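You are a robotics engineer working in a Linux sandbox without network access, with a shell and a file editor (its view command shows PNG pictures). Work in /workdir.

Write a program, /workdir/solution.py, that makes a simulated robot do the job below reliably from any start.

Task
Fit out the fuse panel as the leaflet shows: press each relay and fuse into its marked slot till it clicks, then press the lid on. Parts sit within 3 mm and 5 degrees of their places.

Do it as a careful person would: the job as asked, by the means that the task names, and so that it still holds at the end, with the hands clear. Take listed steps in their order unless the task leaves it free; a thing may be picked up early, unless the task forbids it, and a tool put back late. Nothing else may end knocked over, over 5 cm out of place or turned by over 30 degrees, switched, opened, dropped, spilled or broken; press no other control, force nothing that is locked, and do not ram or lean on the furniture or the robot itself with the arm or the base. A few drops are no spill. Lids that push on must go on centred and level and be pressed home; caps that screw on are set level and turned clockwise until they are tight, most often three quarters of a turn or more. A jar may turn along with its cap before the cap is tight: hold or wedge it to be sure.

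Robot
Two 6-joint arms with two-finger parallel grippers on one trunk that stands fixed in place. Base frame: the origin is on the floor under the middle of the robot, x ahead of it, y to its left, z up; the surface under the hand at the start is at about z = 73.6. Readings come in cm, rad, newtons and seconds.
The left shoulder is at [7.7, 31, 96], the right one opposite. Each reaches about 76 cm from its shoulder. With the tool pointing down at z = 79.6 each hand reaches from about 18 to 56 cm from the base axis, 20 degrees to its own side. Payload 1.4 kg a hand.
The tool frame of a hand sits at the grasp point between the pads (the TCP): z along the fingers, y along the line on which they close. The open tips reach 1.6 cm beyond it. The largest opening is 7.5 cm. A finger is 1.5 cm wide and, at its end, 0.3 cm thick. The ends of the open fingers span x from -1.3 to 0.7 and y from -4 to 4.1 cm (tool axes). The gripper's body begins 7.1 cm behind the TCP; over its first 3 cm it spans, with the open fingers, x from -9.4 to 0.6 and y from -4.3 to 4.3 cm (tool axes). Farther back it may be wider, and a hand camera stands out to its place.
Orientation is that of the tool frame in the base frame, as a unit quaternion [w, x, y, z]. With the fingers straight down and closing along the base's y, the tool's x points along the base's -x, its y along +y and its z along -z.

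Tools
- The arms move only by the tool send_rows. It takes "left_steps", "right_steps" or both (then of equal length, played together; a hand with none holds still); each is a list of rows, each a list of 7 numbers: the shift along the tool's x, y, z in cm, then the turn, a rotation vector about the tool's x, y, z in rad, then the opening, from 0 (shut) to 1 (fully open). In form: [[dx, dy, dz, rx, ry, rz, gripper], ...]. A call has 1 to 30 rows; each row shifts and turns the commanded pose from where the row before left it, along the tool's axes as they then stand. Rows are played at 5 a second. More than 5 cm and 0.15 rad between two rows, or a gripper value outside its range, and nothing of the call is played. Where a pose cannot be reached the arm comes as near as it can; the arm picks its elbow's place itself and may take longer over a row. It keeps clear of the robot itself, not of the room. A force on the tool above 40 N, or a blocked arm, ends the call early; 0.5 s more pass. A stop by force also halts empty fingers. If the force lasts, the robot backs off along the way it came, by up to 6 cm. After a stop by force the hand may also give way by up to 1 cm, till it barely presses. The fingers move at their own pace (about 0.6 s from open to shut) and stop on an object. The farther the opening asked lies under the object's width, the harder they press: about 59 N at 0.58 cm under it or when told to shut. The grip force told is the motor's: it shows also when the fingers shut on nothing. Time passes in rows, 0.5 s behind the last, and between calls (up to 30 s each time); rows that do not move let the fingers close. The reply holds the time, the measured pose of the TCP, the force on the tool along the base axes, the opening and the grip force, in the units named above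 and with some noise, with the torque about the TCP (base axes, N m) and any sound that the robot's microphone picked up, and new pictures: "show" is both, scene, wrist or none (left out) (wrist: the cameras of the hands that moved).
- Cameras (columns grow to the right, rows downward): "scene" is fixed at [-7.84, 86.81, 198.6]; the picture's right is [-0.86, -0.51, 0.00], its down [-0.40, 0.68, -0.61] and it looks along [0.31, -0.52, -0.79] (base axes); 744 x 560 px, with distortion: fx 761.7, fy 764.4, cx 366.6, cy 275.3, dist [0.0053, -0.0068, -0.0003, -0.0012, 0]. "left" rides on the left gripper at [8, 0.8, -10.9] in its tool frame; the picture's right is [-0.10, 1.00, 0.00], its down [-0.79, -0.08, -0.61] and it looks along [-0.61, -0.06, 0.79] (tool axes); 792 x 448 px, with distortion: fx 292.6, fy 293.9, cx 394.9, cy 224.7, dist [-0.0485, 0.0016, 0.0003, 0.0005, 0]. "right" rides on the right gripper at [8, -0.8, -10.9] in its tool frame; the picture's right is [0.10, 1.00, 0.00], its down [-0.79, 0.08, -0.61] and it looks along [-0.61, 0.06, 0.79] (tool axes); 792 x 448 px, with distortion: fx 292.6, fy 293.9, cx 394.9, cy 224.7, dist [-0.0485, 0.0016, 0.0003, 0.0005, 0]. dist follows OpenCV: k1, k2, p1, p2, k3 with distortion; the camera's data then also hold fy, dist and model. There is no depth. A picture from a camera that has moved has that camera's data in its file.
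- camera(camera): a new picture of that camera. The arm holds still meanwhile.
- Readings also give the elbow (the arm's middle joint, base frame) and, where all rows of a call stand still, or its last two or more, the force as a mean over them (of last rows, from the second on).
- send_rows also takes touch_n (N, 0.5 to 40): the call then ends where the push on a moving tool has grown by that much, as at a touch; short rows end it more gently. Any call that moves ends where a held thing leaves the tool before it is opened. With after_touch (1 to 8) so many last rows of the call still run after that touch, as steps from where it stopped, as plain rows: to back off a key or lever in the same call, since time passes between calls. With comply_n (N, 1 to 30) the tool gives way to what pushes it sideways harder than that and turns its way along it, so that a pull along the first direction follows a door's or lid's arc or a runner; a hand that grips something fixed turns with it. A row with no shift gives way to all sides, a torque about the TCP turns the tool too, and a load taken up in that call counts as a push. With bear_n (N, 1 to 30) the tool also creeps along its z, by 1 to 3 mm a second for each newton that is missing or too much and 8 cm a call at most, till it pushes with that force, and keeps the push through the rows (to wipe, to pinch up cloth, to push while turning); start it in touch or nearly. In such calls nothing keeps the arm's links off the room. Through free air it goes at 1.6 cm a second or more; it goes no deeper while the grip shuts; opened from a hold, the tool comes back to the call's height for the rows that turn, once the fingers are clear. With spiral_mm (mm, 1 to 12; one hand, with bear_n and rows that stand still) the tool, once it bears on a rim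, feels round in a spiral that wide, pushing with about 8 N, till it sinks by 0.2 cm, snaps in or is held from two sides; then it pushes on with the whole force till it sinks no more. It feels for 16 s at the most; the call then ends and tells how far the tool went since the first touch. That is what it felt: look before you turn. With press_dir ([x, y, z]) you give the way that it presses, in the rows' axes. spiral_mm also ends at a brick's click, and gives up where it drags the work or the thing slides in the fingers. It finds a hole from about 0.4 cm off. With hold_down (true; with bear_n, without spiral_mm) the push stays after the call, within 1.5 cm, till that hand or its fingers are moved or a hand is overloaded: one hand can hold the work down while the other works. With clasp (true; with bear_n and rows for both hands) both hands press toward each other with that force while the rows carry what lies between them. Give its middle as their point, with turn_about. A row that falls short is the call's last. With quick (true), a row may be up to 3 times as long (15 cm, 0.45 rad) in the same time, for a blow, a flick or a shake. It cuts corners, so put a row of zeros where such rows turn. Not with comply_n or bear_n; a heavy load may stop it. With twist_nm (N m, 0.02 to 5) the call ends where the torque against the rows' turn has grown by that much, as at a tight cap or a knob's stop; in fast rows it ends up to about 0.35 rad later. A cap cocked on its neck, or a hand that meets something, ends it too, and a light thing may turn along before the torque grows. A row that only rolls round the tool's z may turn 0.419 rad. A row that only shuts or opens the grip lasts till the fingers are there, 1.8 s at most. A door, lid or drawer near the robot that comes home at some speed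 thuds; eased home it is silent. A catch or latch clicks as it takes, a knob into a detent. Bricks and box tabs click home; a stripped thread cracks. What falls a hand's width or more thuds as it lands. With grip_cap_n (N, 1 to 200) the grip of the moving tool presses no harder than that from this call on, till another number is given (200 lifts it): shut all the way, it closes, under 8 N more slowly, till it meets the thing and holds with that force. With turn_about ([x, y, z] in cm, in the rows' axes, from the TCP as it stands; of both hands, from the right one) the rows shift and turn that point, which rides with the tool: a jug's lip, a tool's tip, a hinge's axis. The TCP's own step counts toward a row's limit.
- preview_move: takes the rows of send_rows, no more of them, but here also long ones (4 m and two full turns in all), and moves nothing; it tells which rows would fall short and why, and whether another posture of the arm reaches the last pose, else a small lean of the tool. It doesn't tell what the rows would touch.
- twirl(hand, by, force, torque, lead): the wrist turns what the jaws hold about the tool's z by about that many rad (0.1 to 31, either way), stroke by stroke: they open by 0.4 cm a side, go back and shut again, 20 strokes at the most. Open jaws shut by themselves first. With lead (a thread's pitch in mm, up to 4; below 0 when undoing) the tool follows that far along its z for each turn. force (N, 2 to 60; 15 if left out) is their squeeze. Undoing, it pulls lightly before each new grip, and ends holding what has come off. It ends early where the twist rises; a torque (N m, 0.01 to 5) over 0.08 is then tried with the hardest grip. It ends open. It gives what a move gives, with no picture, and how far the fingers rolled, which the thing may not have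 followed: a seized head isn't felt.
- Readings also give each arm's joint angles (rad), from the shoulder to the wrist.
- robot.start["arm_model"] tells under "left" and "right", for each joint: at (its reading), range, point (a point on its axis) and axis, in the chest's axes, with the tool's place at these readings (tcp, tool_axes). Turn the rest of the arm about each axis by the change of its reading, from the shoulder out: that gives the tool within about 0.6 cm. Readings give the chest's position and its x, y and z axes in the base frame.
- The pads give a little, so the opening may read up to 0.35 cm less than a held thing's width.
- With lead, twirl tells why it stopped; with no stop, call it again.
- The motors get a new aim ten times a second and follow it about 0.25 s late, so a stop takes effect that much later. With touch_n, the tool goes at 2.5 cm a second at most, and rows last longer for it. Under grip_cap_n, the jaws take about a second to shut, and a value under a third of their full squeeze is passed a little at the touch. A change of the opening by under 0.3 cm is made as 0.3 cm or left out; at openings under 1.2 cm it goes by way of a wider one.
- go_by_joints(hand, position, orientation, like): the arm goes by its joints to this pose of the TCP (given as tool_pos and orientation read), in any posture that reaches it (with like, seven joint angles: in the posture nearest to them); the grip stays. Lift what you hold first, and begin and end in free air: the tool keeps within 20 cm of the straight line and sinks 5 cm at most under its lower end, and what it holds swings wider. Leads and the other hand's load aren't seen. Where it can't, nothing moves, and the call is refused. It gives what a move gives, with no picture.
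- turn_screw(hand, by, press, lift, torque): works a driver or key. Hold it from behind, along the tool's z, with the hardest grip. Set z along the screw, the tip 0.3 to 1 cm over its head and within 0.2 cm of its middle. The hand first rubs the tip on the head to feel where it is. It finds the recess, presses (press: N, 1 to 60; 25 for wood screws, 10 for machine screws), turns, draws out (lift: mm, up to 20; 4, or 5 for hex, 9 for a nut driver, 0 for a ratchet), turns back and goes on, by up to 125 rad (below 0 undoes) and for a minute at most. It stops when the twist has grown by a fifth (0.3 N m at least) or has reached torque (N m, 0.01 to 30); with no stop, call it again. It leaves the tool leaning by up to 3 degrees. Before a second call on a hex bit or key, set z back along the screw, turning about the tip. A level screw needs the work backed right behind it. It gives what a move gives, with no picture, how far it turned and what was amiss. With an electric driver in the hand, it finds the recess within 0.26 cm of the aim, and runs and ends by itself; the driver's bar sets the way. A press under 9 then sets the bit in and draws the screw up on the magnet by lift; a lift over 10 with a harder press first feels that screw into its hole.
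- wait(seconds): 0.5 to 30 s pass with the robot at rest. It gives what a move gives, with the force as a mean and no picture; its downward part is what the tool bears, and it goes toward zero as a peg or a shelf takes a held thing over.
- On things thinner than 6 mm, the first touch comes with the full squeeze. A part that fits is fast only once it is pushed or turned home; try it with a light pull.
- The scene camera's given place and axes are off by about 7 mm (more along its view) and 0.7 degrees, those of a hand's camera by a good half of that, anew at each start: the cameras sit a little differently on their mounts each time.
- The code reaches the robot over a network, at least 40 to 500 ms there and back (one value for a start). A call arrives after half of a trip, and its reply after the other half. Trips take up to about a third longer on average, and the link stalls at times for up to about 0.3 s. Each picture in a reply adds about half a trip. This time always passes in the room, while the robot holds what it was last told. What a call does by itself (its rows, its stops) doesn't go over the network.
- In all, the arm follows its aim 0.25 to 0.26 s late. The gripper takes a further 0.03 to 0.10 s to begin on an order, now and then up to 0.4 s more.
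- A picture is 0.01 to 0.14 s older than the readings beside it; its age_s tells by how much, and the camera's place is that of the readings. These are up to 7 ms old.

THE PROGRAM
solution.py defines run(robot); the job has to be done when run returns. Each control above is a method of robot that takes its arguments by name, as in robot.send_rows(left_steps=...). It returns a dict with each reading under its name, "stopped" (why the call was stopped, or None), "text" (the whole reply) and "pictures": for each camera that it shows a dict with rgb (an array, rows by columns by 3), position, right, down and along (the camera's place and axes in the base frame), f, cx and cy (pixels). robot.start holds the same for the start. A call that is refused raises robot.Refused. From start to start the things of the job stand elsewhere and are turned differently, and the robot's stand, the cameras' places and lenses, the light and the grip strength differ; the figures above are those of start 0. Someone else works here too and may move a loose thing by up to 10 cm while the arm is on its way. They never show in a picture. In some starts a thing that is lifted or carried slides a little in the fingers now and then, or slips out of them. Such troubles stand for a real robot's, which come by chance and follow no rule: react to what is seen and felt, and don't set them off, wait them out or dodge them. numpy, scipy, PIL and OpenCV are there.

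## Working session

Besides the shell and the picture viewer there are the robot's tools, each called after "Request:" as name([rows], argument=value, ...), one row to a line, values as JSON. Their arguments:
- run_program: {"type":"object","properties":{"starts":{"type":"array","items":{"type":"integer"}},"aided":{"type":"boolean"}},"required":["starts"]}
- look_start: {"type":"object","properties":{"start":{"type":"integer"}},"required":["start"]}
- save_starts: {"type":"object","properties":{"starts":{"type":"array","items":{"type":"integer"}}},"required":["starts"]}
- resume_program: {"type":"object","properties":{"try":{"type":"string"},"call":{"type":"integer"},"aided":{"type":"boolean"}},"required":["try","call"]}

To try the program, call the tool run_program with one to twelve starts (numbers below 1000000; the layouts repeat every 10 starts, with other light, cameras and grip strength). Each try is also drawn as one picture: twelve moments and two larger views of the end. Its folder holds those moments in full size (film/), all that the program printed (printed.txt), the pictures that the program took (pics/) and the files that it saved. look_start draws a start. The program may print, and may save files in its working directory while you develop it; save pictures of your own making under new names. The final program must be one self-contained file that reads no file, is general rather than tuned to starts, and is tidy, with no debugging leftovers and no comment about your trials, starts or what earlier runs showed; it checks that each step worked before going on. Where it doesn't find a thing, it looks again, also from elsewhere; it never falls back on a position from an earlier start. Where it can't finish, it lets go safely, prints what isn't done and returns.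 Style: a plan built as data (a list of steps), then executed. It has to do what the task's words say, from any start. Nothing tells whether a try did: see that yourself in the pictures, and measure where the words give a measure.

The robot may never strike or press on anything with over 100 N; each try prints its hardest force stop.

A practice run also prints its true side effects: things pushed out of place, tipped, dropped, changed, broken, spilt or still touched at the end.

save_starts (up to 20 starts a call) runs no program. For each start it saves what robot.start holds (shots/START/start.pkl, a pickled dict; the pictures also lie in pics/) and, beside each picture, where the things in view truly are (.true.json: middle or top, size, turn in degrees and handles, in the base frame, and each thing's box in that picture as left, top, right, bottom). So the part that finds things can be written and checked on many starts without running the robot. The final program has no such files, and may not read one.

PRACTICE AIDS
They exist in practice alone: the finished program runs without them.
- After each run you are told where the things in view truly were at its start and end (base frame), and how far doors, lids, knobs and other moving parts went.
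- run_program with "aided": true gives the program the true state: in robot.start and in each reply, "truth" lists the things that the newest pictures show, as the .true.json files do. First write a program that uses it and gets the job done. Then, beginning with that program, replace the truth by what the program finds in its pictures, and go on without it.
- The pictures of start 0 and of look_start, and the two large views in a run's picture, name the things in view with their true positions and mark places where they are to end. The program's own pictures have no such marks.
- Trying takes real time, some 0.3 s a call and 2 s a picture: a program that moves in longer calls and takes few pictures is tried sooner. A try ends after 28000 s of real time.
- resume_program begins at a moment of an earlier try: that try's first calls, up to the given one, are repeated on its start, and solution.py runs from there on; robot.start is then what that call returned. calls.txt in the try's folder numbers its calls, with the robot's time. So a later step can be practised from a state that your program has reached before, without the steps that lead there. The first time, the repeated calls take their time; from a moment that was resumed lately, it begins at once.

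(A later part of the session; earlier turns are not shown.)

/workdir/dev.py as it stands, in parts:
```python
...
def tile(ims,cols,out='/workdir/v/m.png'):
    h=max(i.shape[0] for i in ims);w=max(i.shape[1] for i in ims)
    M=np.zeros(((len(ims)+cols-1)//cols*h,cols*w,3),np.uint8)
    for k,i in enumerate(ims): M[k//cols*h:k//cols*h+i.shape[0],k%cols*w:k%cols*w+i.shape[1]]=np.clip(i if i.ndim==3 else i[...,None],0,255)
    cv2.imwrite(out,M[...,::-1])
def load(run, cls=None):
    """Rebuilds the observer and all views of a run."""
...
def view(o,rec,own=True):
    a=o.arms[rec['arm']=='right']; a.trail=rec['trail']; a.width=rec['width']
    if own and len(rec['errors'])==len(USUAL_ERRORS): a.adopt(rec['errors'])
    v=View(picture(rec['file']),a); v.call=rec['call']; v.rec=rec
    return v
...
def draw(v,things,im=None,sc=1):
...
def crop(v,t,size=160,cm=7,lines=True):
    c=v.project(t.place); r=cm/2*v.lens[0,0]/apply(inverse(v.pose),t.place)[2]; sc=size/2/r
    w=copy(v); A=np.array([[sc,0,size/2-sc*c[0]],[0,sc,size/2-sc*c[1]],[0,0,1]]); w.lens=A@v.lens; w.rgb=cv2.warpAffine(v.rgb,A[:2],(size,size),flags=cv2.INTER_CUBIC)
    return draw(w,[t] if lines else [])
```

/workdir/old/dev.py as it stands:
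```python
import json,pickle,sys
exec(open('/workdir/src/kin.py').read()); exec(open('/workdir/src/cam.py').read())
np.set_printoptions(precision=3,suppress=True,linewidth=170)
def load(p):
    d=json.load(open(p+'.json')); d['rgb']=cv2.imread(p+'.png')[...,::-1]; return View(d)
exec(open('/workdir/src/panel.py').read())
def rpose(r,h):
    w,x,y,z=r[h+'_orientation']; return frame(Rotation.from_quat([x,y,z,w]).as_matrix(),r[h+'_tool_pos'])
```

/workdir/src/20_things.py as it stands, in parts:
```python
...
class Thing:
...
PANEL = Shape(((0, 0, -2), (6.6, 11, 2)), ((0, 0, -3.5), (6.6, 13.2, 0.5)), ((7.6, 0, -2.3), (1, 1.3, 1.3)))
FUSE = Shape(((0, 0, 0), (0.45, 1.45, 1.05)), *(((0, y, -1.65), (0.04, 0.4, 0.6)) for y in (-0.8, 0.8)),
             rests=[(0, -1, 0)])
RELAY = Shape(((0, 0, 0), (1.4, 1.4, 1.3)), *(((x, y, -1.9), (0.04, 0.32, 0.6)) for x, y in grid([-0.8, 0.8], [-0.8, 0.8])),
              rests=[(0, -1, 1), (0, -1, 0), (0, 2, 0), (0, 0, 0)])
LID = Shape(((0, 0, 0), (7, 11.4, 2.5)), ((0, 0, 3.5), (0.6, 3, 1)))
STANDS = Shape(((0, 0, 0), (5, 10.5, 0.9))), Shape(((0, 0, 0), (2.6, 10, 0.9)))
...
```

Request:
run_program(starts=[0,7], aided=true)

```text
start 0: the program ran to its end; ended at 2512 s after 862 calls; force stops 0; side effects: panel fuse is still touched; picture: runs/012_start0/film.png
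truly, at the start (base frame, cm): relay middle [37.2, -12.6, 75.0], turned 27.0 degrees; relay middle [54.8, -14.0, 75.0], turned 147.0 degrees; relay middle [32.6, 5.9, 75.0], turned 5.0 degrees; relay middle [34.0, -34.1, 75.0], turned 79.0 degrees; relay middle [25.9, -12.4, 75.0], turned 34.0 degrees; maxi fuse middle [33.1, 38.6, 74.0], turned -39.0 degrees; maxi fuse middle [62.8, 4.3, 74.0], turned 76.0 degrees; maxi fuse middle [35.8, 46.2, 74.0], turned 20.0 degrees; maxi fuse middle [55.1, 33.9, 74.0], turned 12.0 degrees; maxi fuse middle [30.8, 32.9, 74.0], turned 89.0 degrees; maxi fuse middle [62.3, 28.4, 74.0], turned 125.0 degrees; maxi fuse middle [64.8, 20.3, 74.0], turned -127.0 degrees; maxi fuse middle [33.1, 16.4, 74.0], turned 99.0 degrees; maxi fuse middle [56.4, 48.1, 74.0], turned 10.0 degrees; maxi fuse middle [37.9, 53.0, 74.0], turned 59.0 degrees; fuse panel lid middle [71.6, -31.2, 77.1], turned 52.0 degrees
truly, at the end (base frame, cm): relay middle [27.3, 25.1, 75.0], turned -99.0 degrees; relay middle [54.8, -14.0, 75.0], turned 147.0 degrees; relay middle [32.6, 5.9, 75.0], turned 5.0 degrees; relay middle [34.0, -34.1, 75.0], turned 79.0 degrees; relay middle [25.9, -12.4, 75.0], turned 34.0 degrees; maxi fuse middle [35.5, 36.5, 74.0], turned -36.0 degrees; maxi fuse middle [36.6, -11.0, 74.0], turned -163.0 degrees; maxi fuse middle [35.8, 46.2, 74.0], turned 20.0 degrees; maxi fuse middle [30.8, 32.9, 74.0], turned 89.0 degrees; maxi fuse middle [62.3, 28.4, 74.0], turned 125.0 degrees; maxi fuse middle [64.8, 20.3, 74.0], turned -127.0 degrees; maxi fuse middle [33.1, 16.4, 74.0], turned 99.0 degrees; maxi fuse middle [56.4, 48.1, 74.0], turned 10.0 degrees; maxi fuse middle [37.9, 53.0, 74.0], turned 59.0 degrees; fuse panel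 lid middle [71.6, -31.2, 77.1], turned 52.0 degrees; relay stand middle [46.3, -22.8, 74.5], turned -84.0 degrees
NOT DONE fit FAN into slot 1 of row 1 the left arm stopped: stopped in row 3 (left hand): the arm was blocked; the commanded pose is now the measured one
NOT DONE fit FAN into slot 2 of row 1 something keeps the fingers from the FAN
NOT DONE fit 60 A into slot 1 of row 2 something keeps the fingers from the 60 A
NOT DONE fit 40 A into slot 2 of row 2 something keeps the fingers from the 40 A

start 7: the program ran to its end; ended at 1062 s after 380 calls; force stops 0; side effects: none; picture: runs/012_start7/film.png
truly, at the start (base frame, cm): relay middle [38.4, -7.6, 75.1], turned 97.0 degrees; relay middle [33.5, -30.3, 75.1], turned 173.0 degrees; relay middle [31.8, -21.8, 75.1], turned 0.0 degrees; relay middle [47.0, -42.8, 75.1], turned -142.0 degrees; relay middle [38.3, 6.6, 75.1], turned -126.0 degrees; maxi fuse middle [37.8, 19.4, 74.1], turned 148.0 degrees; maxi fuse middle [37.7, 48.9, 74.1], turned -29.0 degrees; maxi fuse middle [58.9, 43.9, 74.1], turned 107.0 degrees; maxi fuse middle [25.5, 20.9, 74.1], turned 20.0 degrees; maxi fuse middle [39.0, 0.5, 74.1], turned 26.0 degrees; maxi fuse middle [54.3, 24.0, 74.1], turned 74.0 degrees; maxi fuse middle [35.4, 29.8, 74.1], turned 117.0 degrees; maxi fuse middle [54.0, 50.0, 74.1], turned 157.0 degrees; maxi fuse middle [62.7, 14.4, 74.1], turned 62.0 degrees; maxi fuse middle [26.8, 15.3, 74.1], turned 58.0 degrees; fuse panel lid middle [63.6, -29.2, 77.2], turned -67.0 degrees
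truly, at the end (base frame, cm): relay middle [38.4, -7.6, 75.1], turned 97.0 degrees; relay middle [33.5, -30.3, 75.1], turned 173.0 degrees; relay middle [31.8, -21.8, 75.1], turned 0.0 degrees; relay middle [47.0, -42.8, 75.1], turned -142.0 degrees; relay middle [38.3, 6.6, 75.1], turned -126.0 degrees; maxi fuse middle [37.8, 19.4, 74.1], turned 148.0 degrees; maxi fuse middle [50.7, 8.5, 78.2], turned 99.0 degrees; maxi fuse middle [58.9, 43.9, 74.1], turned 107.0 degrees; maxi fuse middle [26.2, 19.4, 74.1], turned 19.0 degrees; maxi fuse middle [39.0, 0.5, 74.1], turned 26.0 degrees; maxi fuse middle [54.3, 24.0, 74.1], turned 74.0 degrees; maxi fuse middle [35.4, 29.8, 74.1], turned 117.0 degrees; maxi fuse middle [54.0, 50.0, 74.1], turned 157.0 degrees; maxi fuse middle [62.7, 14.4, 74.1], turned 62.0 degrees; maxi fuse middle [26.7, 15.3, 74.1], turned 54.0 degrees; fuse panel lid middle [63.6, -29.2, 77.2], turned -67.0 degrees
NOT DONE fit FAN into slot 1 of row 1 the FAN lies another way round
NOT DONE fit FAN into slot 2 of row 1 the left arm stopped: out of reach
NOT DONE fit 60 A into slot 1 of row 2 something keeps the fingers from the 60 A
```

```bash
cd /workdir && ls runs | tail -2; cut -c1-190 runs/012_start0/log.txt | grep -v " spot" | head -170
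```

```text
012_start0
012_start7
[0 0s] STEP 0 find the panel
[6 17s] calib [3, 2] [50.66  8.07 77.87] [5.93] rms [0.   0.01 0.01 0.03 0.01 0.05]
[6 17s] STEP 1 look over the bench
[18 73s] calib [4, 4] [50.55  8.11 77.76] [6.09] rms [0.01 0.01 0.02 0.06 0.02 0.07]
[18 73s] STEP 2 learn the arms' errors
[37 133s] calib [12, 13] [50.51  8.05 77.91] [6.1] rms [0.04 0.04 0.05 0.08 0.09 0.06]
[37 133s] STEP 3 find the parts
[37 133s] STEP 4 bring the parts within reach
[37 133s] MOVE drag 40 A right 7.0 lean 40 40 X [63.12  4.57 74.36] [63.12 -9.43 74.36] rest 0
[38 164s]     snap 38  [ 0.    0.15  0.01  0.34 -0.   -0.05] 0.79
[39 166s]     settled [ 0.15  0.06 -0.06  0.42  0.25 -0.06]
[45 180s]     snap 45  [ 0.   -0.61 -0.05  1.47  0.   -0.01] 0.08
[45 180s] SETBACK the 40 A is not where it was
[53 207s]     snap 49  [-0.   -0.27 -0.47 12.76  0.01  0.  ] 0.51
[53 207s]     snap 53  [-0.    0.39 -0.42 12.61  0.    0.  ] 0.56
[53 207s]     snap 51  [-0.    0.31 -0.31 12.11 -0.01  0.  ] 0.65
[63 246s]     snap 49  [ 0.   -0.04 -0.09  0.68  0.03  0.  ] 0.76
[63 246s]     snap 57  [ 0.   -0.09 -0.15  0.95  0.03 -0.  ] 0.74
[63 246s]     snap 56  [ 0.   -0.16  0.01  1.11  0.03 -0.  ] 0.76
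[63 246s]     snap 53  [-0.   -0.09  0.02  0.92  0.   -0.01] 1.00
[63 246s]     snap 62  [ 0.   -0.01  0.1   0.57  0.   -0.  ] 0.83
[63 246s] MOVE drag 40 A right 6.5 lean 40 40 X [63.26  4.08 74.36] [63.26 -9.92 74.36] rest 0
[64 251s]     snap 64  [ 0.    0.13  0.   -0.33  0.02 -0.06] 0.76
[67 256s]     settled [ 0.27  0.22  0.2   0.   -0.06  0.25]
[73 269s]     snap 73  [ 0.   -0.69 -0.04  4.92  0.   -0.01] 0.04
[73 269s] SETBACK the 40 A is not where it was
[80 291s]     snap 78  [ -0.     0.    -0.61 -35.44  -0.     0.  ] 0.47
[80 291s]     snap 77  [ -0.    -0.28  -0.28 -14.29   0.    -0.01] 0.36
[89 326s]     snap 89  [0.   0.11 0.01 0.23 0.01 0.01] 1.00
[89 326s]     snap 78  [ 0.    0.11 -0.01  0.56  0.01  0.  ] 1.00
[89 326s]     snap 83  [-0.    0.15 -0.02  0.49  0.01 -0.01] 1.00
[89 326s]     snap 77  [ 0.    0.12 -0.04  0.56  0.01 -0.  ] 1.00
[89 326s] MOVE drag 40 A right 6.7 lean 40 40 X [63.45  4.13 74.36] [63.45 -9.87 74.36] rest 0
[91 335s]     snap 91  [ 0.    0.26  0.   -0.18  0.02 -0.06] 0.81
[93 339s]     settled [ 0.07  0.    0.15  0.13 -0.07 -0.11]
[99 352s]     snap 99  [ 0.   -0.3   0.25 -1.75 -0.   -0.01] 0.04
[99 352s] SETBACK the 40 A is not where it was
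[106 374s]     snap 106  [ -0.    -0.09  -0.04 -13.82   0.    -0.  ] 0.14
[106 374s]     snap 104  [-0.   -0.04 -0.35  6.03  0.   -0.  ] 0.11
[106 374s]     snap 102  [0. 0. 0. 0. 0. 0.] 0.00
[115 408s]     snap 111  [ 0.    0.1  -0.08  0.71  0.    0.  ] 1.00
[115 408s]     snap 106  [ 0.   -0.09 -0.03  0.17  0.01 -0.  ] 1.00
[115 408s]     snap 104  [0.   0.19 0.03 0.17 0.   0.  ] 0.71
[115 408s]     snap 102  [0. 0. 0. 0. 0. 0.] 0.00
[115 408s] MOVE drag 40 A right 6.4 lean 40 40 X [63.7   4.22 74.36] [60.08 -9.3  74.36] rest 0
[116 412s]     snap 116  [ 0.    0.22 -0.09 -0.15  0.02 -0.05] 0.69
[118 416s]     settled [-0.04  0.    0.16  0.23 -0.26 -0.03]
[124 429s]     snap 124  [ -0.    -0.12   0.16 -16.04  -0.01  -0.  ] 0.12
[124 429s] SETBACK the 40 A is not where it was
[132 459s]     snap 130  [-0.    0.34 -0.52 -2.11  0.   -0.  ] 0.44
[132 459s]     snap 132  [ 0.   -0.36 -0.32 -1.76 -0.01  0.  ] 0.53
[142 497s]     snap 130  [ 0.    0.09 -0.02 -1.11  0.01 -0.  ] 1.00
[142 497s]     snap 140  [ 0.    0.08 -0.03 -0.07  0.04 -0.  ] 0.72
[142 497s]     snap 132  [ 0.    0.3   0.09 -0.87  0.    0.01] 0.88
[142 497s]     snap 136  [ 0.    0.26 -0.02 -0.89  0.02  0.02] 0.88
[142 497s]     snap 134  [0. 0. 0. 0. 0. 0.] 0.00
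[142 497s] MOVE drag 40 A right 6.2 lean 40 40 X [63.71  3.57 74.36] [60.09 -9.95 74.36] rest 0
[144 506s]     snap 144  [-0.    0.19  0.01 -0.36  0.01 -0.06] 0.68
[147 511s]     settled [ 0.33  0.22  0.21 -0.08  0.05 -0.45]
[153 524s]     snap 153  [ -0.     0.39  -0.25 -18.07  -0.01  -0.01] 0.35
[153 524s] SETBACK the 40 A is not where it was
[158 539s]     snap 158  [-0.    0.33  0.09 -9.97 -0.   -0.  ] 0.19
[158 539s]     snap 157  [  0.     0.03  -0.72 -25.89  -0.    -0.  ] 0.47
[158 539s]     snap 156  [  0.     0.07  -0.64 -24.74  -0.01  -0.  ] 0.47
[168 572s]     snap 158  [-0.   -0.04 -0.12 -0.62  0.02 -0.02] 1.00
[168 572s]     snap 157  [ 0.    0.02  0.04 -0.77  0.01 -0.01] 1.00
[168 572s]     snap 156  [ 0.    0.09  0.05 -0.74 -0.    0.  ] 1.00
[168 572s]     snap 159  [ 0.   -0.    0.04 -0.72  0.02  0.02] 0.88
[168 572s]     snap 164  [ 0.   -0.09 -0.14 -6.48  0.01  0.  ] 0.65
[168 572s] MOVE drag 40 A right 6.2 lean 40 40 X [63.73  3.5  74.36] [ 60.11 -10.03  74.36] rest 0
[170 581s]     snap 170  [-0.    0.24  0.09  0.38  0.02 -0.04] 0.66
[173 586s]     settled [ 0.28  0.16  0.01 -0.03  0.13 -0.14]
[179 599s]     snap 179  [ -0.     0.23  -0.29 -20.1    0.01  -0.01] 0.32
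[179 599s] SETBACK the 40 A is not where it was
[185 621s]     snap 183  [-0.    0.13 -0.1   8.9  -0.   -0.  ] 0.17
[185 621s]     snap 185  [0. 0. 0. 0. 0. 0.] 0.00
[196 661s]     snap 194  [ 0.   -0.01  0.05 -0.99  0.03 -0.  ] 0.71
[196 661s]     snap 188  [ 0.   -0.04  0.05 -0.91  0.01 -0.02] 1.00
[196 661s]     snap 183  [ 0.    0.07  0.06 -1.43  0.01  0.01] 0.84
[196 661s]     snap 193  [-0.   -0.2  -0.12 -0.08  0.   -0.  ] 0.67
[196 661s]     snap 185  [0. 0. 0. 0. 0. 0.] 0.00
[196 661s] MOVE drag 40 A right 6.2 lean 40 40 X [63.78  3.53 74.36] [ 60.16 -10.    74.36] rest 0
[198 670s]     snap 198  [-0.    0.25  0.09 -0.34  0.02 -0.08] 0.67
[199 672s]     settled [-0.05  0.07  0.18  0.25 -0.35  0.05]
[205 686s]     snap 205  [ -0.     0.05  -0.01 -17.56  -0.01  -0.01] 0.19
[205 686s] SETBACK the 40 A is not where it was
[210 700s]     snap 210  [-0.    0.27 -0.18 -5.85 -0.   -0.  ] 0.12
[210 700s]     snap 209  [ 0.   -0.18 -0.31  5.29  0.    0.  ] 0.21
[210 700s]     snap 208  [0. 0. 0. 0. 0. 0.] 0.00
[219 731s]     snap 217  [ 0.   -0.1   0.23 -0.5   0.04 -0.  ] 0.72
[219 731s]     snap 210  [-0.01 -0.05  0.13 -0.56  0.07 -0.07] 0.68
[219 731s]     snap 209  [ 0.   -0.02  0.17 -0.52  0.01 -0.01] 1.00
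[219 731s]     snap 211  [-0.    0.2   0.03 -1.28  0.02 -0.03] 0.79
[219 731s]     snap 215  [ 0.   -0.12 -0.    2.37  0.02 -0.02] 0.75
[219 731s] MOVE drag 40 A right 6.3 lean 17 17  [63.87  3.49 74.36] [ 60.24 -10.04  74.36] rest 0
[221 742s]     snap 221  [-0.01  0.06 -0.04 -0.13  0.07 -0.01] 0.69
[222 744s]     settled [-0.01  0.05 -0.14 -0.31 -0.1   0.07]
[228 757s]     snap 228  [-0.   -0.51  0.17  1.84  0.07 -0.01] 0.76
[228 757s] STEP 5 fit FAN into slot 1 of row 1
[228 757s] MOVE carry FAN right 3.5 lean 47 -43 X [ 36.57 -12.62  75.31] [28.   -2.   76.41] rest 0
[229 763s]     snap 229  [-0.13  0.02  0.21 -0.06  0.74  0.02] 0.65
[230 765s]     snap 230  [ 0.11  0.06 -0.36 -0.08 -1.4   0.01] 0.81
[233 770s]     settled [ 0.05 -0.08 -0.14  0.08  0.21  0.26]
[234 771s]     snap 234 held [ 0.08  0.02 -0.12 -0.04  0.04 -0.  ] 0.67
[235 774s]   picked 2.72 [ 0.08  0.07 -0.26 -0.25  0.04 -0.  ]
[236 779s]     snap 236 held [-0.01  0.09 -0.06 -1.71 -0.06 -0.  ] 0.85
[240 785s] MOVE fit FAN left 1.3 lean 34 34  [27.86 -2.37 76.41] [53.95 17.27 79.21] rest 3
[242 796s]     snap 242  [ 0.11  0.13 -0.   -0.01  0.06 -0.16] 0.99
[243 798s]     snap 243  [ 0.02 -0.01 -0.01  0.   -0.01  0.74] 0.65
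[245 800s]     settled [ 0.02 -0.12  0.08  0.18  0.17 -0.  ]
[246 802s]     snap 246 held [ 0.03 -0.04 -0.01 -0.02  0.03 -0.1 ] 0.50
[247 804s]   picked 2.72 [ 0.06 -0.04  0.06 -0.02  0.2  -0.1 ]
[248 809s]     snap 248 held [-0.14 -0.01 -0.06 -0.11 -0.86 -0.02] 0.83
[248 809s]   seat 0.8462717 [-0.05 -0.01 -0.06 -0.04  0.07 -0.09] [-0.05 -0.01 -0.06 -0.04  0.07 -0.09]
[252 815s]     settled [ 0.1  -0.02 -0.01  0.03  0.12  0.18]
[253 818s]   feel [-0.19 -0.01 -0.26] [-0.04  0.17 -0.04] ([54.2, 17.0, 79.3], 96.0, 0)
[254 822s]   feel [-0.2  -0.   -0.39] [-0.06  0.21  0.09] ([54.2, 17.0, 79.2], 96.0, 0)
[255 825s]   feel [-0.23 -0.06 -0.34] [0.18 0.15 0.11] ([54.2, 17.0, 79.2], 96.0, 0)
[256 829s]   feel [-0.24 -0.06 -0.37] [0.08 0.42 0.11] ([54.2, 17.0, 79.2], 96.0, 0)
[257 832s]   feel [-0.23 -0.06 -0.35] [ 0.35  0.31 -0.03] ([54.2, 17.0, 79.2], 96.0, 0)
[258 836s]   feel [-0.17  0.08 -0.47] [ 0.53 -0.19 -0.33] ([54.2, 17.0, 79.1], 96.0, 1)
[258 836s] SETBACK the FAN does not find its slot
[260 844s]     snap 260 held [-0.01 -0.01 -0.08 -0.01 -6.62 -0.01] 0.42
[264 850s] MOVE fit FAN left 1.3 lean 34 34  [27.62 -2.07 76.41] [53.95 17.27 79.21] rest 3
[265 852s]     snap 265  [ 0.02  0.07 -0.    0.    0.08 -0.36] 0.99
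[266 854s]     snap 266  [ 0.05 -0.05 -0.01  0.01  0.03  0.54] 0.75
[268 857s]     settled [-0.15 -0.1  -0.05 -0.02 -0.1  -0.05]
[269 858s]     snap 269 held [-0.11 -0.04  0.02 -0.   -0.03  0.01] 0.54
[270 860s]   picked 2.69 [-0.01 -0.04 -0.11 -0.   -0.13  0.01]
[271 865s]     snap 271 held [-0.1  -0.   -0.08 -0.03 -1.07 -0.02] 0.82
[271 865s]   seat 0.8543618 [-0.06 -0.03 -0.04 -0.02  0.09 -0.12] [-0.06 -0.03 -0.04 -0.02  0.09 -0.12]
[275 872s]     settled [ 0.19  0.03  0.05 -0.06  0.08  0.06]
[276 875s]   feel [-0.47  0.18  0.  ] [-0.26  0.58 -0.08] ([53.8, 17.0, 79.5], 96.0, 0)
[277 878s]   feel [-0.19 -0.05 -0.3 ] [ 0.   -0.27 -0.26] ([54.2, 16.9, 79.3], 96.0, 1)
[278 882s]   feel [-0.2  -0.1  -0.31] [ 0.07 -0.02 -0.  ] ([54.2, 16.9, 79.3], 96.0, 0)
[279 885s]   feel [-0.17 -0.   -0.32] [ 0.12 -0.31 -0.11] ([54.2, 16.9, 79.3], 96.0, 1)
[280 889s]   feel [-0.18 -0.03 -0.33] [ 0.59 -0.13 -0.29] ([54.2, 17.0, 79.3], 96.0, 1)
[281 892s]   feel [-0.17  0.04 -0.29] [ 0.01  0.   -0.26] ([54.2, 17.0, 79.3], 96.0, 0)
[281 892s] SETBACK the FAN does not find its slot
[283 900s]     snap 283 held [ 0.02  0.   -0.04  0.01 -2.64  0.  ] 0.64
[287 906s] MOVE fit FAN left 1.3 lean 34 34  [27.35 -1.78 76.41] [53.95 17.27 79.21] rest 3
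[288 908s]     snap 288  [ 0.19  0.03 -0.01  0.01  0.09  0.16] 0.96
[289 910s]     snap 289  [-0.12 -0.02 -0.01  0.01 -0.01  0.06] 0.51
[289 910s] SETBACK the FAN is not where it was
[296 930s]     snap 296  [-0.13 -0.   -0.12 -0.01  1.63  0.01] 0.76
[296 930s]     snap 294  [ 0.11 -0.    0.14  0.08  1.   -0.  ] 0.89
[296 930s]     snap 292  [ 0.57 -0.   -0.02  0.01  2.73 -0.06] 0.87
[296 930s] MOVE carry FAN right 3.6 lean 37 37  [27.1  -1.9  75.31] [30.   24.   75.31] rest 1
[297 938s]     snap 297  [-0.    0.24 -1.02 -1.2  -0.   -0.02] 0.24
[297 938s] SETBACK the FAN is not where it was
[304 960s]     snap 301  [-0.05 -0.    0.   -0.    1.33  0.  ] 0.89
[304 960s]     snap 304  [ 0.18 -0.    0.47  0.06  1.95  0.  ] 0.79
[304 960s]     snap 303  [-0.39 -0.   -0.28 -0.04  2.41  0.05] 0.75
[304 960s] MOVE carry FAN right 3.7 lean 37 37 X [27.35 -1.75 75.31] [36.   -4.   75.31] rest 0
[305 968s]     snap 305  [-0.11  0.   -1.18 -0.    2.62 -0.02] 0.32
[305 968s] SETBACK the FAN is not where it was
[312 988s]     snap 309  [-0.28 -0.    0.11  0.04  7.4   0.06] 0.79
[312 988s]     snap 310  [-0.   -0.   -0.   -0.    7.55 -0.  ] 0.60
[312 988s]     snap 312  [ 0.3  -0.   -0.51 -0.06  7.47  0.  ] 0.78
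[312 988s] MOVE carry FAN right 3.7 lean 37 37 X [27.35 -1.63 75.31] [36.   -4.   75.31] rest 0
[313 995s]     snap 313  [-0.15  0.   -1.12 -0.    4.58 -0.02] 0.29
[313 995s] SETBACK the FAN is not where it was
[319 1014s]     snap 317  [ 0.09 -0.   -0.01  0.    1.74 -0.  ] 0.75
[319 1014s]     snap 316  [ 0.18 -0.   -0.55 -0.03  0.96  0.  ] 0.67
[319 1014s]     snap 319  [0.34 0.   0.22 0.03 1.56 0.01] 0.83
[319 1014s] MOVE carry FAN right 3.6 lean 37 37  [27.05 -1.85 75.31] [30.   24.   75.31] rest 1
[321 1024s]     snap 321  [-0.    0.21 -1.17  3.19 -0.01  0.02] 0.26
[321 1024s] SETBACK the FAN is not where it was
[328 1046s]     snap 325  [ 0.   -0.    0.   -0.   -4.81  0.  ] 0.75
[328 1046s]     snap 326  [-0.2  -0.01  0.15  0.03 -3.99  0.05] 0.84
```

```bash
cd /workdir
cut -c1-170 runs/012_start7/log.txt | grep -v " spot" | awk '/STEP 5/{p=1} p' | grep -B5 -E "keeps|another way|out of reach" | head -90; echo ......; cut -c1-190 runs/012_start7/log.txt | awk '/STEP 11/{p=1} p' | tail -32
```

```text
[38 129s] STEP 5 fit FAN into slot 1 of row 1
[38 129s] MOVE carry FAN right 3.3 lean 47 -43 X [38.84 -7.63 75.17] [ 36.   -12.    76.27] rest 0
[40 164s]     snap 40  [ 0.02  0.03  0.08 -0.09 -0.83  0.02] 0.72
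[41 166s]     snap 41  [ 0.04  0.08 -0.11 -0.13 -0.42  0.05] 0.85
[41 166s] SETBACK the FAN lies another way round
[43 168s] MOVE fit FAN left 2.0 lean -37 53 X [38.78 -7.61 75.17] [54.21 14.47 79.07] rest 0
[45 179s]     snap 45  [-0.12 -0.   -0.05  0.    0.75 -0.  ] 0.50
[45 179s] SETBACK the FAN is not where it was
[47 181s]   !! None ['left hand out of reach, approached as far as the arm can: row 3 (row 3: the arm would meet the other arm; short by 1.2 cm and 0.0 rad)']
[47 181s] SETBACK the left arm stopped: out of reach
[48 182s]   !! None ['left hand out of reach, approached as far as the arm can: row 1 (row 1: the arm would meet the other arm; short by 1.1 cm and 0.017 rad)']
[48 182s] SETBACK the left arm stopped: out of reach
[51 198s]     snap 50  [-0.08 -0.   -0.12  0.01  3.    0.  ] 0.72
[51 198s]     snap 51  [-0.05 -0.    0.01  0.   -0.92 -0.  ] 0.32
[51 198s] MOVE carry FAN right 3.3 lean 47 -43 X [38.86 -7.55 75.17] [ 36.   -12.    76.27] rest 0
[52 205s]     snap 52  [ 0.04  0.04  0.11 -0.08  1.23  0.04] 0.79
[53 207s]     snap 53  [ 0.03  0.08 -0.06 -0.13 -0.95  0.03] 0.76
[53 207s] SETBACK the FAN lies another way round
[55 210s] MOVE fit FAN left 2.0 lean -37 53 X [38.8  -7.6  75.17] [54.21 14.47 79.07] rest 0
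[57 220s]     snap 57  [-0.09  0.   -0.07  0.    0.01  0.  ] 0.69
[57 220s] SETBACK the FAN lies another way round
[59 222s]   !! None ['left hand out of reach, approached as far as the arm can: row 3 (row 3: the arm would meet the other arm; short by 1.5 cm and 0.0 rad)']
[59 222s] SETBACK the left arm stopped: out of reach
[59 222s] MOVE carry FAN right 3.3 lean 47 -43 X [38.88 -7.68 75.17] [ 36.   -12.    76.27] rest 0
[60 225s]   !! None ['left hand out of reach, approached as far as the arm can: row 1 (row 1: the arm would meet the other arm; short by 0.5 cm and 0.035 rad)']
[60 225s] SETBACK the left arm stopped: out of reach
[60 225s] MOVE carry FAN right 3.3 lean 47 -43 X [38.88 -7.68 75.17] [ 36.   -12.    76.27] rest 0
[61 228s]   !! None ['left hand out of reach, approached as far as the arm can: row 1 (row 1: the arm would meet the other arm; short by 0.9 cm and 0.035 rad)']
[61 228s] SETBACK the left arm stopped: out of reach
[61 228s] MOVE carry FAN right 3.3 lean 47 -43 X [38.88 -7.68 75.17] [ 36.   -12.    76.27] rest 0
[62 230s]   !! None ['left hand out of reach, approached as far as the arm can: row 1 (row 1: the arm would meet the other arm; short by 0.8 cm and 0.035 rad)']
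[62 230s] SETBACK the left arm stopped: out of reach
[62 230s] MOVE carry FAN right 3.3 lean 47 -43 X [38.88 -7.68 75.17] [ 36.   -12.    76.27] rest 0
[64 241s]     snap 64  [ 0.01  0.03  0.07 -0.06  0.39  0.02] 0.76
[65 243s]     snap 65  [ 0.02  0.08 -0.07 -0.13 -0.64  0.04] 0.81
[65 243s] SETBACK the FAN lies another way round
[67 246s] MOVE fit FAN left 2.0 lean -37 53 X [38.84 -7.68 75.17] [54.21 14.47 79.07] rest 0
[69 256s]     snap 69  [-0.08 -0.    0.03 -0.    0.3  -0.  ] 0.58
[69 256s] SETBACK the FAN lies another way round
[71 258s]   !! None ['left hand out of reach, approached as far as the arm can: row 3 (row 3: the arm would meet the other arm; short by 1.8 cm and 0.0 rad)']
[71 258s] SETBACK the left arm stopped: out of reach
[71 258s] MOVE carry FAN right 3.3 lean 47 -43 X [38.82 -7.76 75.17] [ 36.   -12.    76.27] rest 0
[73 270s]     snap 73  [-0.02  0.03 -0.   -0.06  1.06  0.02] 0.79
[74 271s]     snap 74  [ 0.03  0.08 -0.14 -0.13 -1.4   0.03] 0.79
[74 271s] SETBACK the FAN lies another way round
[76 274s] MOVE fit FAN left 2.0 lean -37 53 X [38.79 -7.61 75.17] [54.21 14.47 79.07] rest 0
[78 284s]     snap 78  [ 0.02 -0.    0.01 -0.    2.4   0.  ] 0.58
[78 284s] SETBACK the FAN lies another way round
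[78 284s] SETBACK the FAN lies another way round
[78 284s] NOT DONE fit FAN into slot 1 of row 1 the FAN lies another way round
[78 284s] STEP 6 fit FAN into slot 2 of row 1
[80 287s]   !! None ['left hand out of reach, approached as far as the arm can: row 3 (row 3: the arm would meet the other arm; short by 1.7 cm and 0.0 rad)']
[80 287s] SETBACK the left arm stopped: out of reach
[80 287s] MOVE carry FAN right 3.3 lean 47 -43 X [38.78 -7.6  75.17] [ 36.   -12.    76.27] rest 0
[81 289s]   !! None ['left hand out of reach, approached as far as the arm can: row 1 (row 1: the arm would meet the other arm; short by 0.8 cm and 0.035 rad)']
[81 289s] SETBACK the left arm stopped: out of reach
[81 289s] MOVE carry FAN right 3.3 lean 47 -43 X [38.78 -7.6  75.17] [ 36.   -12.    76.27] rest 0
[82 292s]   !! None ['left hand out of reach, approached as far as the arm can: row 1 (row 1: the arm would meet the other arm; short by 1.1 cm and 0.052 rad)']
[82 292s] SETBACK the left arm stopped: out of reach
[82 292s] MOVE carry FAN right 3.3 lean 47 -43 X [38.78 -7.6  75.17] [ 36.   -12.    76.27] rest 0
[83 295s]   !! None ['left hand out of reach, approached as far as the arm can: row 1 (row 1: the arm would meet the other arm; short by 1.0 cm and 0.052 rad)']
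[83 295s] SETBACK the left arm stopped: out of reach
[83 295s] MOVE carry FAN right 3.3 lean 47 -43 X [38.78 -7.6  75.17] [ 36.   -12.    76.27] rest 0
[84 298s]   !! None ['left hand out of reach, approached as far as the arm can: row 1 (row 1: the arm would meet the other arm; short by 0.9 cm and 0.052 rad)']
[84 298s] SETBACK the left arm stopped: out of reach
[84 298s] MOVE carry FAN right 3.3 lean 47 -43 X [38.78 -7.6  75.17] [ 36.   -12.    76.27] rest 0
[86 309s]     snap 86  [-0.02  0.03  0.1  -0.08 -1.28  0.03] 0.78
[87 311s]     snap 87  [ 0.03  0.07 -0.07 -0.11 -0.84  0.03] 0.79
[87 311s] SETBACK the FAN lies another way round
[89 313s] MOVE fit FAN left 2.0 lean -37 53 X [38.77 -7.62 75.17] [54.99 10.14 79.07] rest 0
[91 324s]     snap 91  [-0.06  0.   -0.11  0.   -0.15  0.  ] 0.69
[91 324s] SETBACK the FAN lies another way round
[93 326s]   !! None ['left hand out of reach, approached as far as the arm can: row 3 (row 3: the arm would meet the other arm; short by 1.3 cm and 0.0 rad)']
[93 326s] SETBACK the left arm stopped: out of reach
[93 326s] MOVE carry FAN right 3.3 lean 47 -43 X [38.89 -7.66 75.17] [ 36.   -12.    76.27] rest 0
[94 329s]   !! None ['left hand out of reach, approached as far as the arm can: row 1 (row 1: the arm would meet the other arm; short by 0.6 cm and 0.035 rad)']
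[94 329s] SETBACK the left arm stopped: out of reach
[94 329s] MOVE carry FAN right 3.3 lean 47 -43 X [38.89 -7.66 75.17] [ 36.   -12.    76.27] rest 0
[95 332s]   !! None ['left hand out of reach, approached as far as the arm can: row 1 (row 1: the arm would meet the other arm; short by 0.8 cm and 0.035 rad)']
[95 332s] SETBACK the left arm stopped: out of reach
[95 332s] MOVE carry FAN right 3.3 lean 47 -43 X [38.89 -7.66 75.17] [ 36.   -12.    76.27] rest 0
[96 335s]   !! None ['left hand out of reach, approached as far as the arm can: row 1 (row 1: the arm would meet the other arm; short by 0.6 cm and 0.052 rad)']
[96 335s] SETBACK the left arm stopped: out of reach
[96 335s] MOVE carry FAN right 3.3 lean 47 -43 X [38.89 -7.66 75.17] [ 36.   -12.    76.27] rest 0
[97 338s]   !! None ['left hand out of reach, approached as far as the arm can: row 1 (row 1: the arm would meet the other arm; short by 0.6 cm and 0.052 rad)']
[97 338s] SETBACK the left arm stopped: out of reach
[97 338s] MOVE carry FAN right 3.3 lean 47 -43 X [38.89 -7.66 75.17] [ 36.   -12.    76.27] rest 0
[98 341s]   !! None ['left hand out of reach, approached as far as the arm can: row 1 (row 1: the arm would meet the other arm; short by 1.1 cm and 0.052 rad)']
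[98 341s] SETBACK the left arm stopped: out of reach
[98 341s] MOVE carry FAN right 3.3 lean 47 -43 X [38.89 -7.66 75.17] [ 36.   -12.    76.27] rest 0
......
[346 982s]     snap 346  [-0.    0.   -0.05 -0.51 -0.    0.01] 0.97
[347 984s]     settled [-0.05 -0.02  0.11  0.62  0.26 -0.2 ]
[348 985s]     snap 348 held [-0.   -0.02  0.05 -0.04 -0.    0.  ] 0.64
[349 987s]   picked 2.81 [ 0.11 -0.02  0.08 -0.04  0.26  0.  ]
[350 993s]     snap 350 held [-0.05 -0.01  0.06 -0.   -0.03 -0.01] 0.31
[350 993s]   seat 0.8753655 [-0.07  0.08 -0.01  0.02  0.06  0.17] [-0.07  0.08 -0.01  0.03  0.06  0.17]
[351 995s]     settled [-0.06 -0.06  0.12 -0.23 -0.01 -0.56]
[352 998s]   feel [-0.15 -0.09 -0.46] [ 0.28  0.8  -0.02] ([50.7, 8.6, 79.1], 99.0, 1)
[353 1002s]   feel [-0.13 -0.05 -0.5 ] [ 0.29  0.97 -0.38] ([50.7, 8.6, 79.1], 100.0, 1)
[354 1005s]   feel [-0.18 -0.16 -0.47] [ 0.76  0.98 -0.45] ([50.7, 8.6, 79.1], 99.0, 1)
[355 1008s]   feel [-0.21 -0.17 -0.49] [ 0.82  1.09 -0.42] ([50.7, 8.6, 79.1], 99.0, 1)
[356 1012s]   feel [-0.23 -0.15 -0.5 ] [ 1.38  0.78 -0.5 ] ([50.7, 8.6, 79.1], 99.0, 1)
[357 1015s]   feel [-0.14 -0.02 -0.41] [ 1.13  0.9  -0.63] ([50.7, 8.6, 79.2], 99.0, 1)
[357 1015s] SETBACK the 40 A does not find its slot
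[359 1023s]     snap 359 held [-0.08  0.01 -0.01 -0.02 -0.02  0.01] 0.61
[363 1029s] MOVE fit 40 A left 1.1 lean -37 53  [29.57 37.38 74.22] [50.66  9.36 78.82] rest 0
[364 1031s]     snap 364  [-0.   -0.03 -0.04  0.49 -0.    0.  ] 1.00
[365 1032s]     snap 365  [-0.    0.03 -0.05 -0.44 -0.    0.01] 0.97
[367 1035s]     settled [-0.02 -0.01  0.11  0.26  0.12 -0.19]
[368 1037s]     snap 368 held [-0.   -0.01  0.07 -0.09 -0.    0.  ] 0.61
[369 1038s]   picked 2.81 [ 0.1  -0.01  0.12 -0.09  0.12  0.  ]
[370 1044s]     snap 370 held [-0.05 -0.    0.05 -0.04 -0.01  0.  ] 0.36
[370 1044s]   seat 0.87725216 [-0.04  0.08  0.02  0.01  0.04  0.18] [-0.04  0.08  0.02  0.01  0.04  0.18]
[372 1047s]     settled [ 0.01 -0.06  0.14 -0.25 -0.02 -0.38]
[373 1051s]   feel [-0.18 -0.14 -0.54] [ 0.22  0.77 -0.2 ] ([50.7, 8.5, 79.1], 99.0, 0)
[374 1054s]   feel [-0.22 -0.18 -0.59] [ 0.43  1.1  -0.17] ([50.7, 8.5, 79.0], 99.0, 1)
[375 1055s]   bear 10 [ 0.27  0.07  0.1   0.17 -1.4  -0.08] [-2.2, 3.2, 9.1] ([50.7, 8.5, 78.7], 99.0, 0)
[376 1056s]   !! None ['heard: snap']
[376 1056s]   bear 15 [ 0.43  0.12 -0.56  0.02 -1.58 -0.27] [2.4, -0.8, 12.8] ([50.7, 8.5, 78.2], 99.0, 0)
[377 1058s]   bear 5 [ 0.16  0.14 -0.2   0.13 -0.55  0.15] [-0.9, 4.6, 6.6] ([50.7, 8.5, 78.2], 99.0, 0)
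[378 1059s]   bear 0.5 [ 0.03  0.12  0.    0.15 -0.06  0.3 ] [-1.1, 2.3, -0.5] ([50.7, 8.5, 78.2], 99.0, 0)
[380 1062s] END real 1057 cpu 99 MB 278
```

```bash
cd /workdir && cat > show.py <<'E'
"""show.py run cols size cm call... : crops of the views of those calls with their snaps (guess cyan, result magenta); cm=0: whole picture"""
from dev import *
run,cols,size,cm=sys.argv[1],int(sys.argv[2]),int(sys.argv[3]),float(sys.argv[4])
o=load(run); S=[PANEL,FUSE,RELAY,LID,*STANDS]; ims=[]
for a in sys.argv[5:]:
    plain=a.endswith('p'); c=int(a.rstrip('p'))
    rec=[r for r in o.d['views'] if r['call']>=c][0]; v=view(o,rec); v.rgb=(255*(v.rgb/255)**.75).astype(np.uint8)
    T=[Thing('',S[s[0]],s[5]) for s in rec['snaps']]
    if cm and T: im=crop(v,T[-1],size,cm,not plain)
    else: im=draw(v,[] if plain else T or [Thing('',S[i],p) for k,i,p,f in rec['things']],sc=size/792)
    cv2.putText(im,str(rec['call']),(3,12),0,.45,(255,255,0)); ims.append(im)
tile(ims,cols)
E
python3 show.py 012_start0 3 520 0 38 45 64 221 228 248
```

```text
(no output)
```

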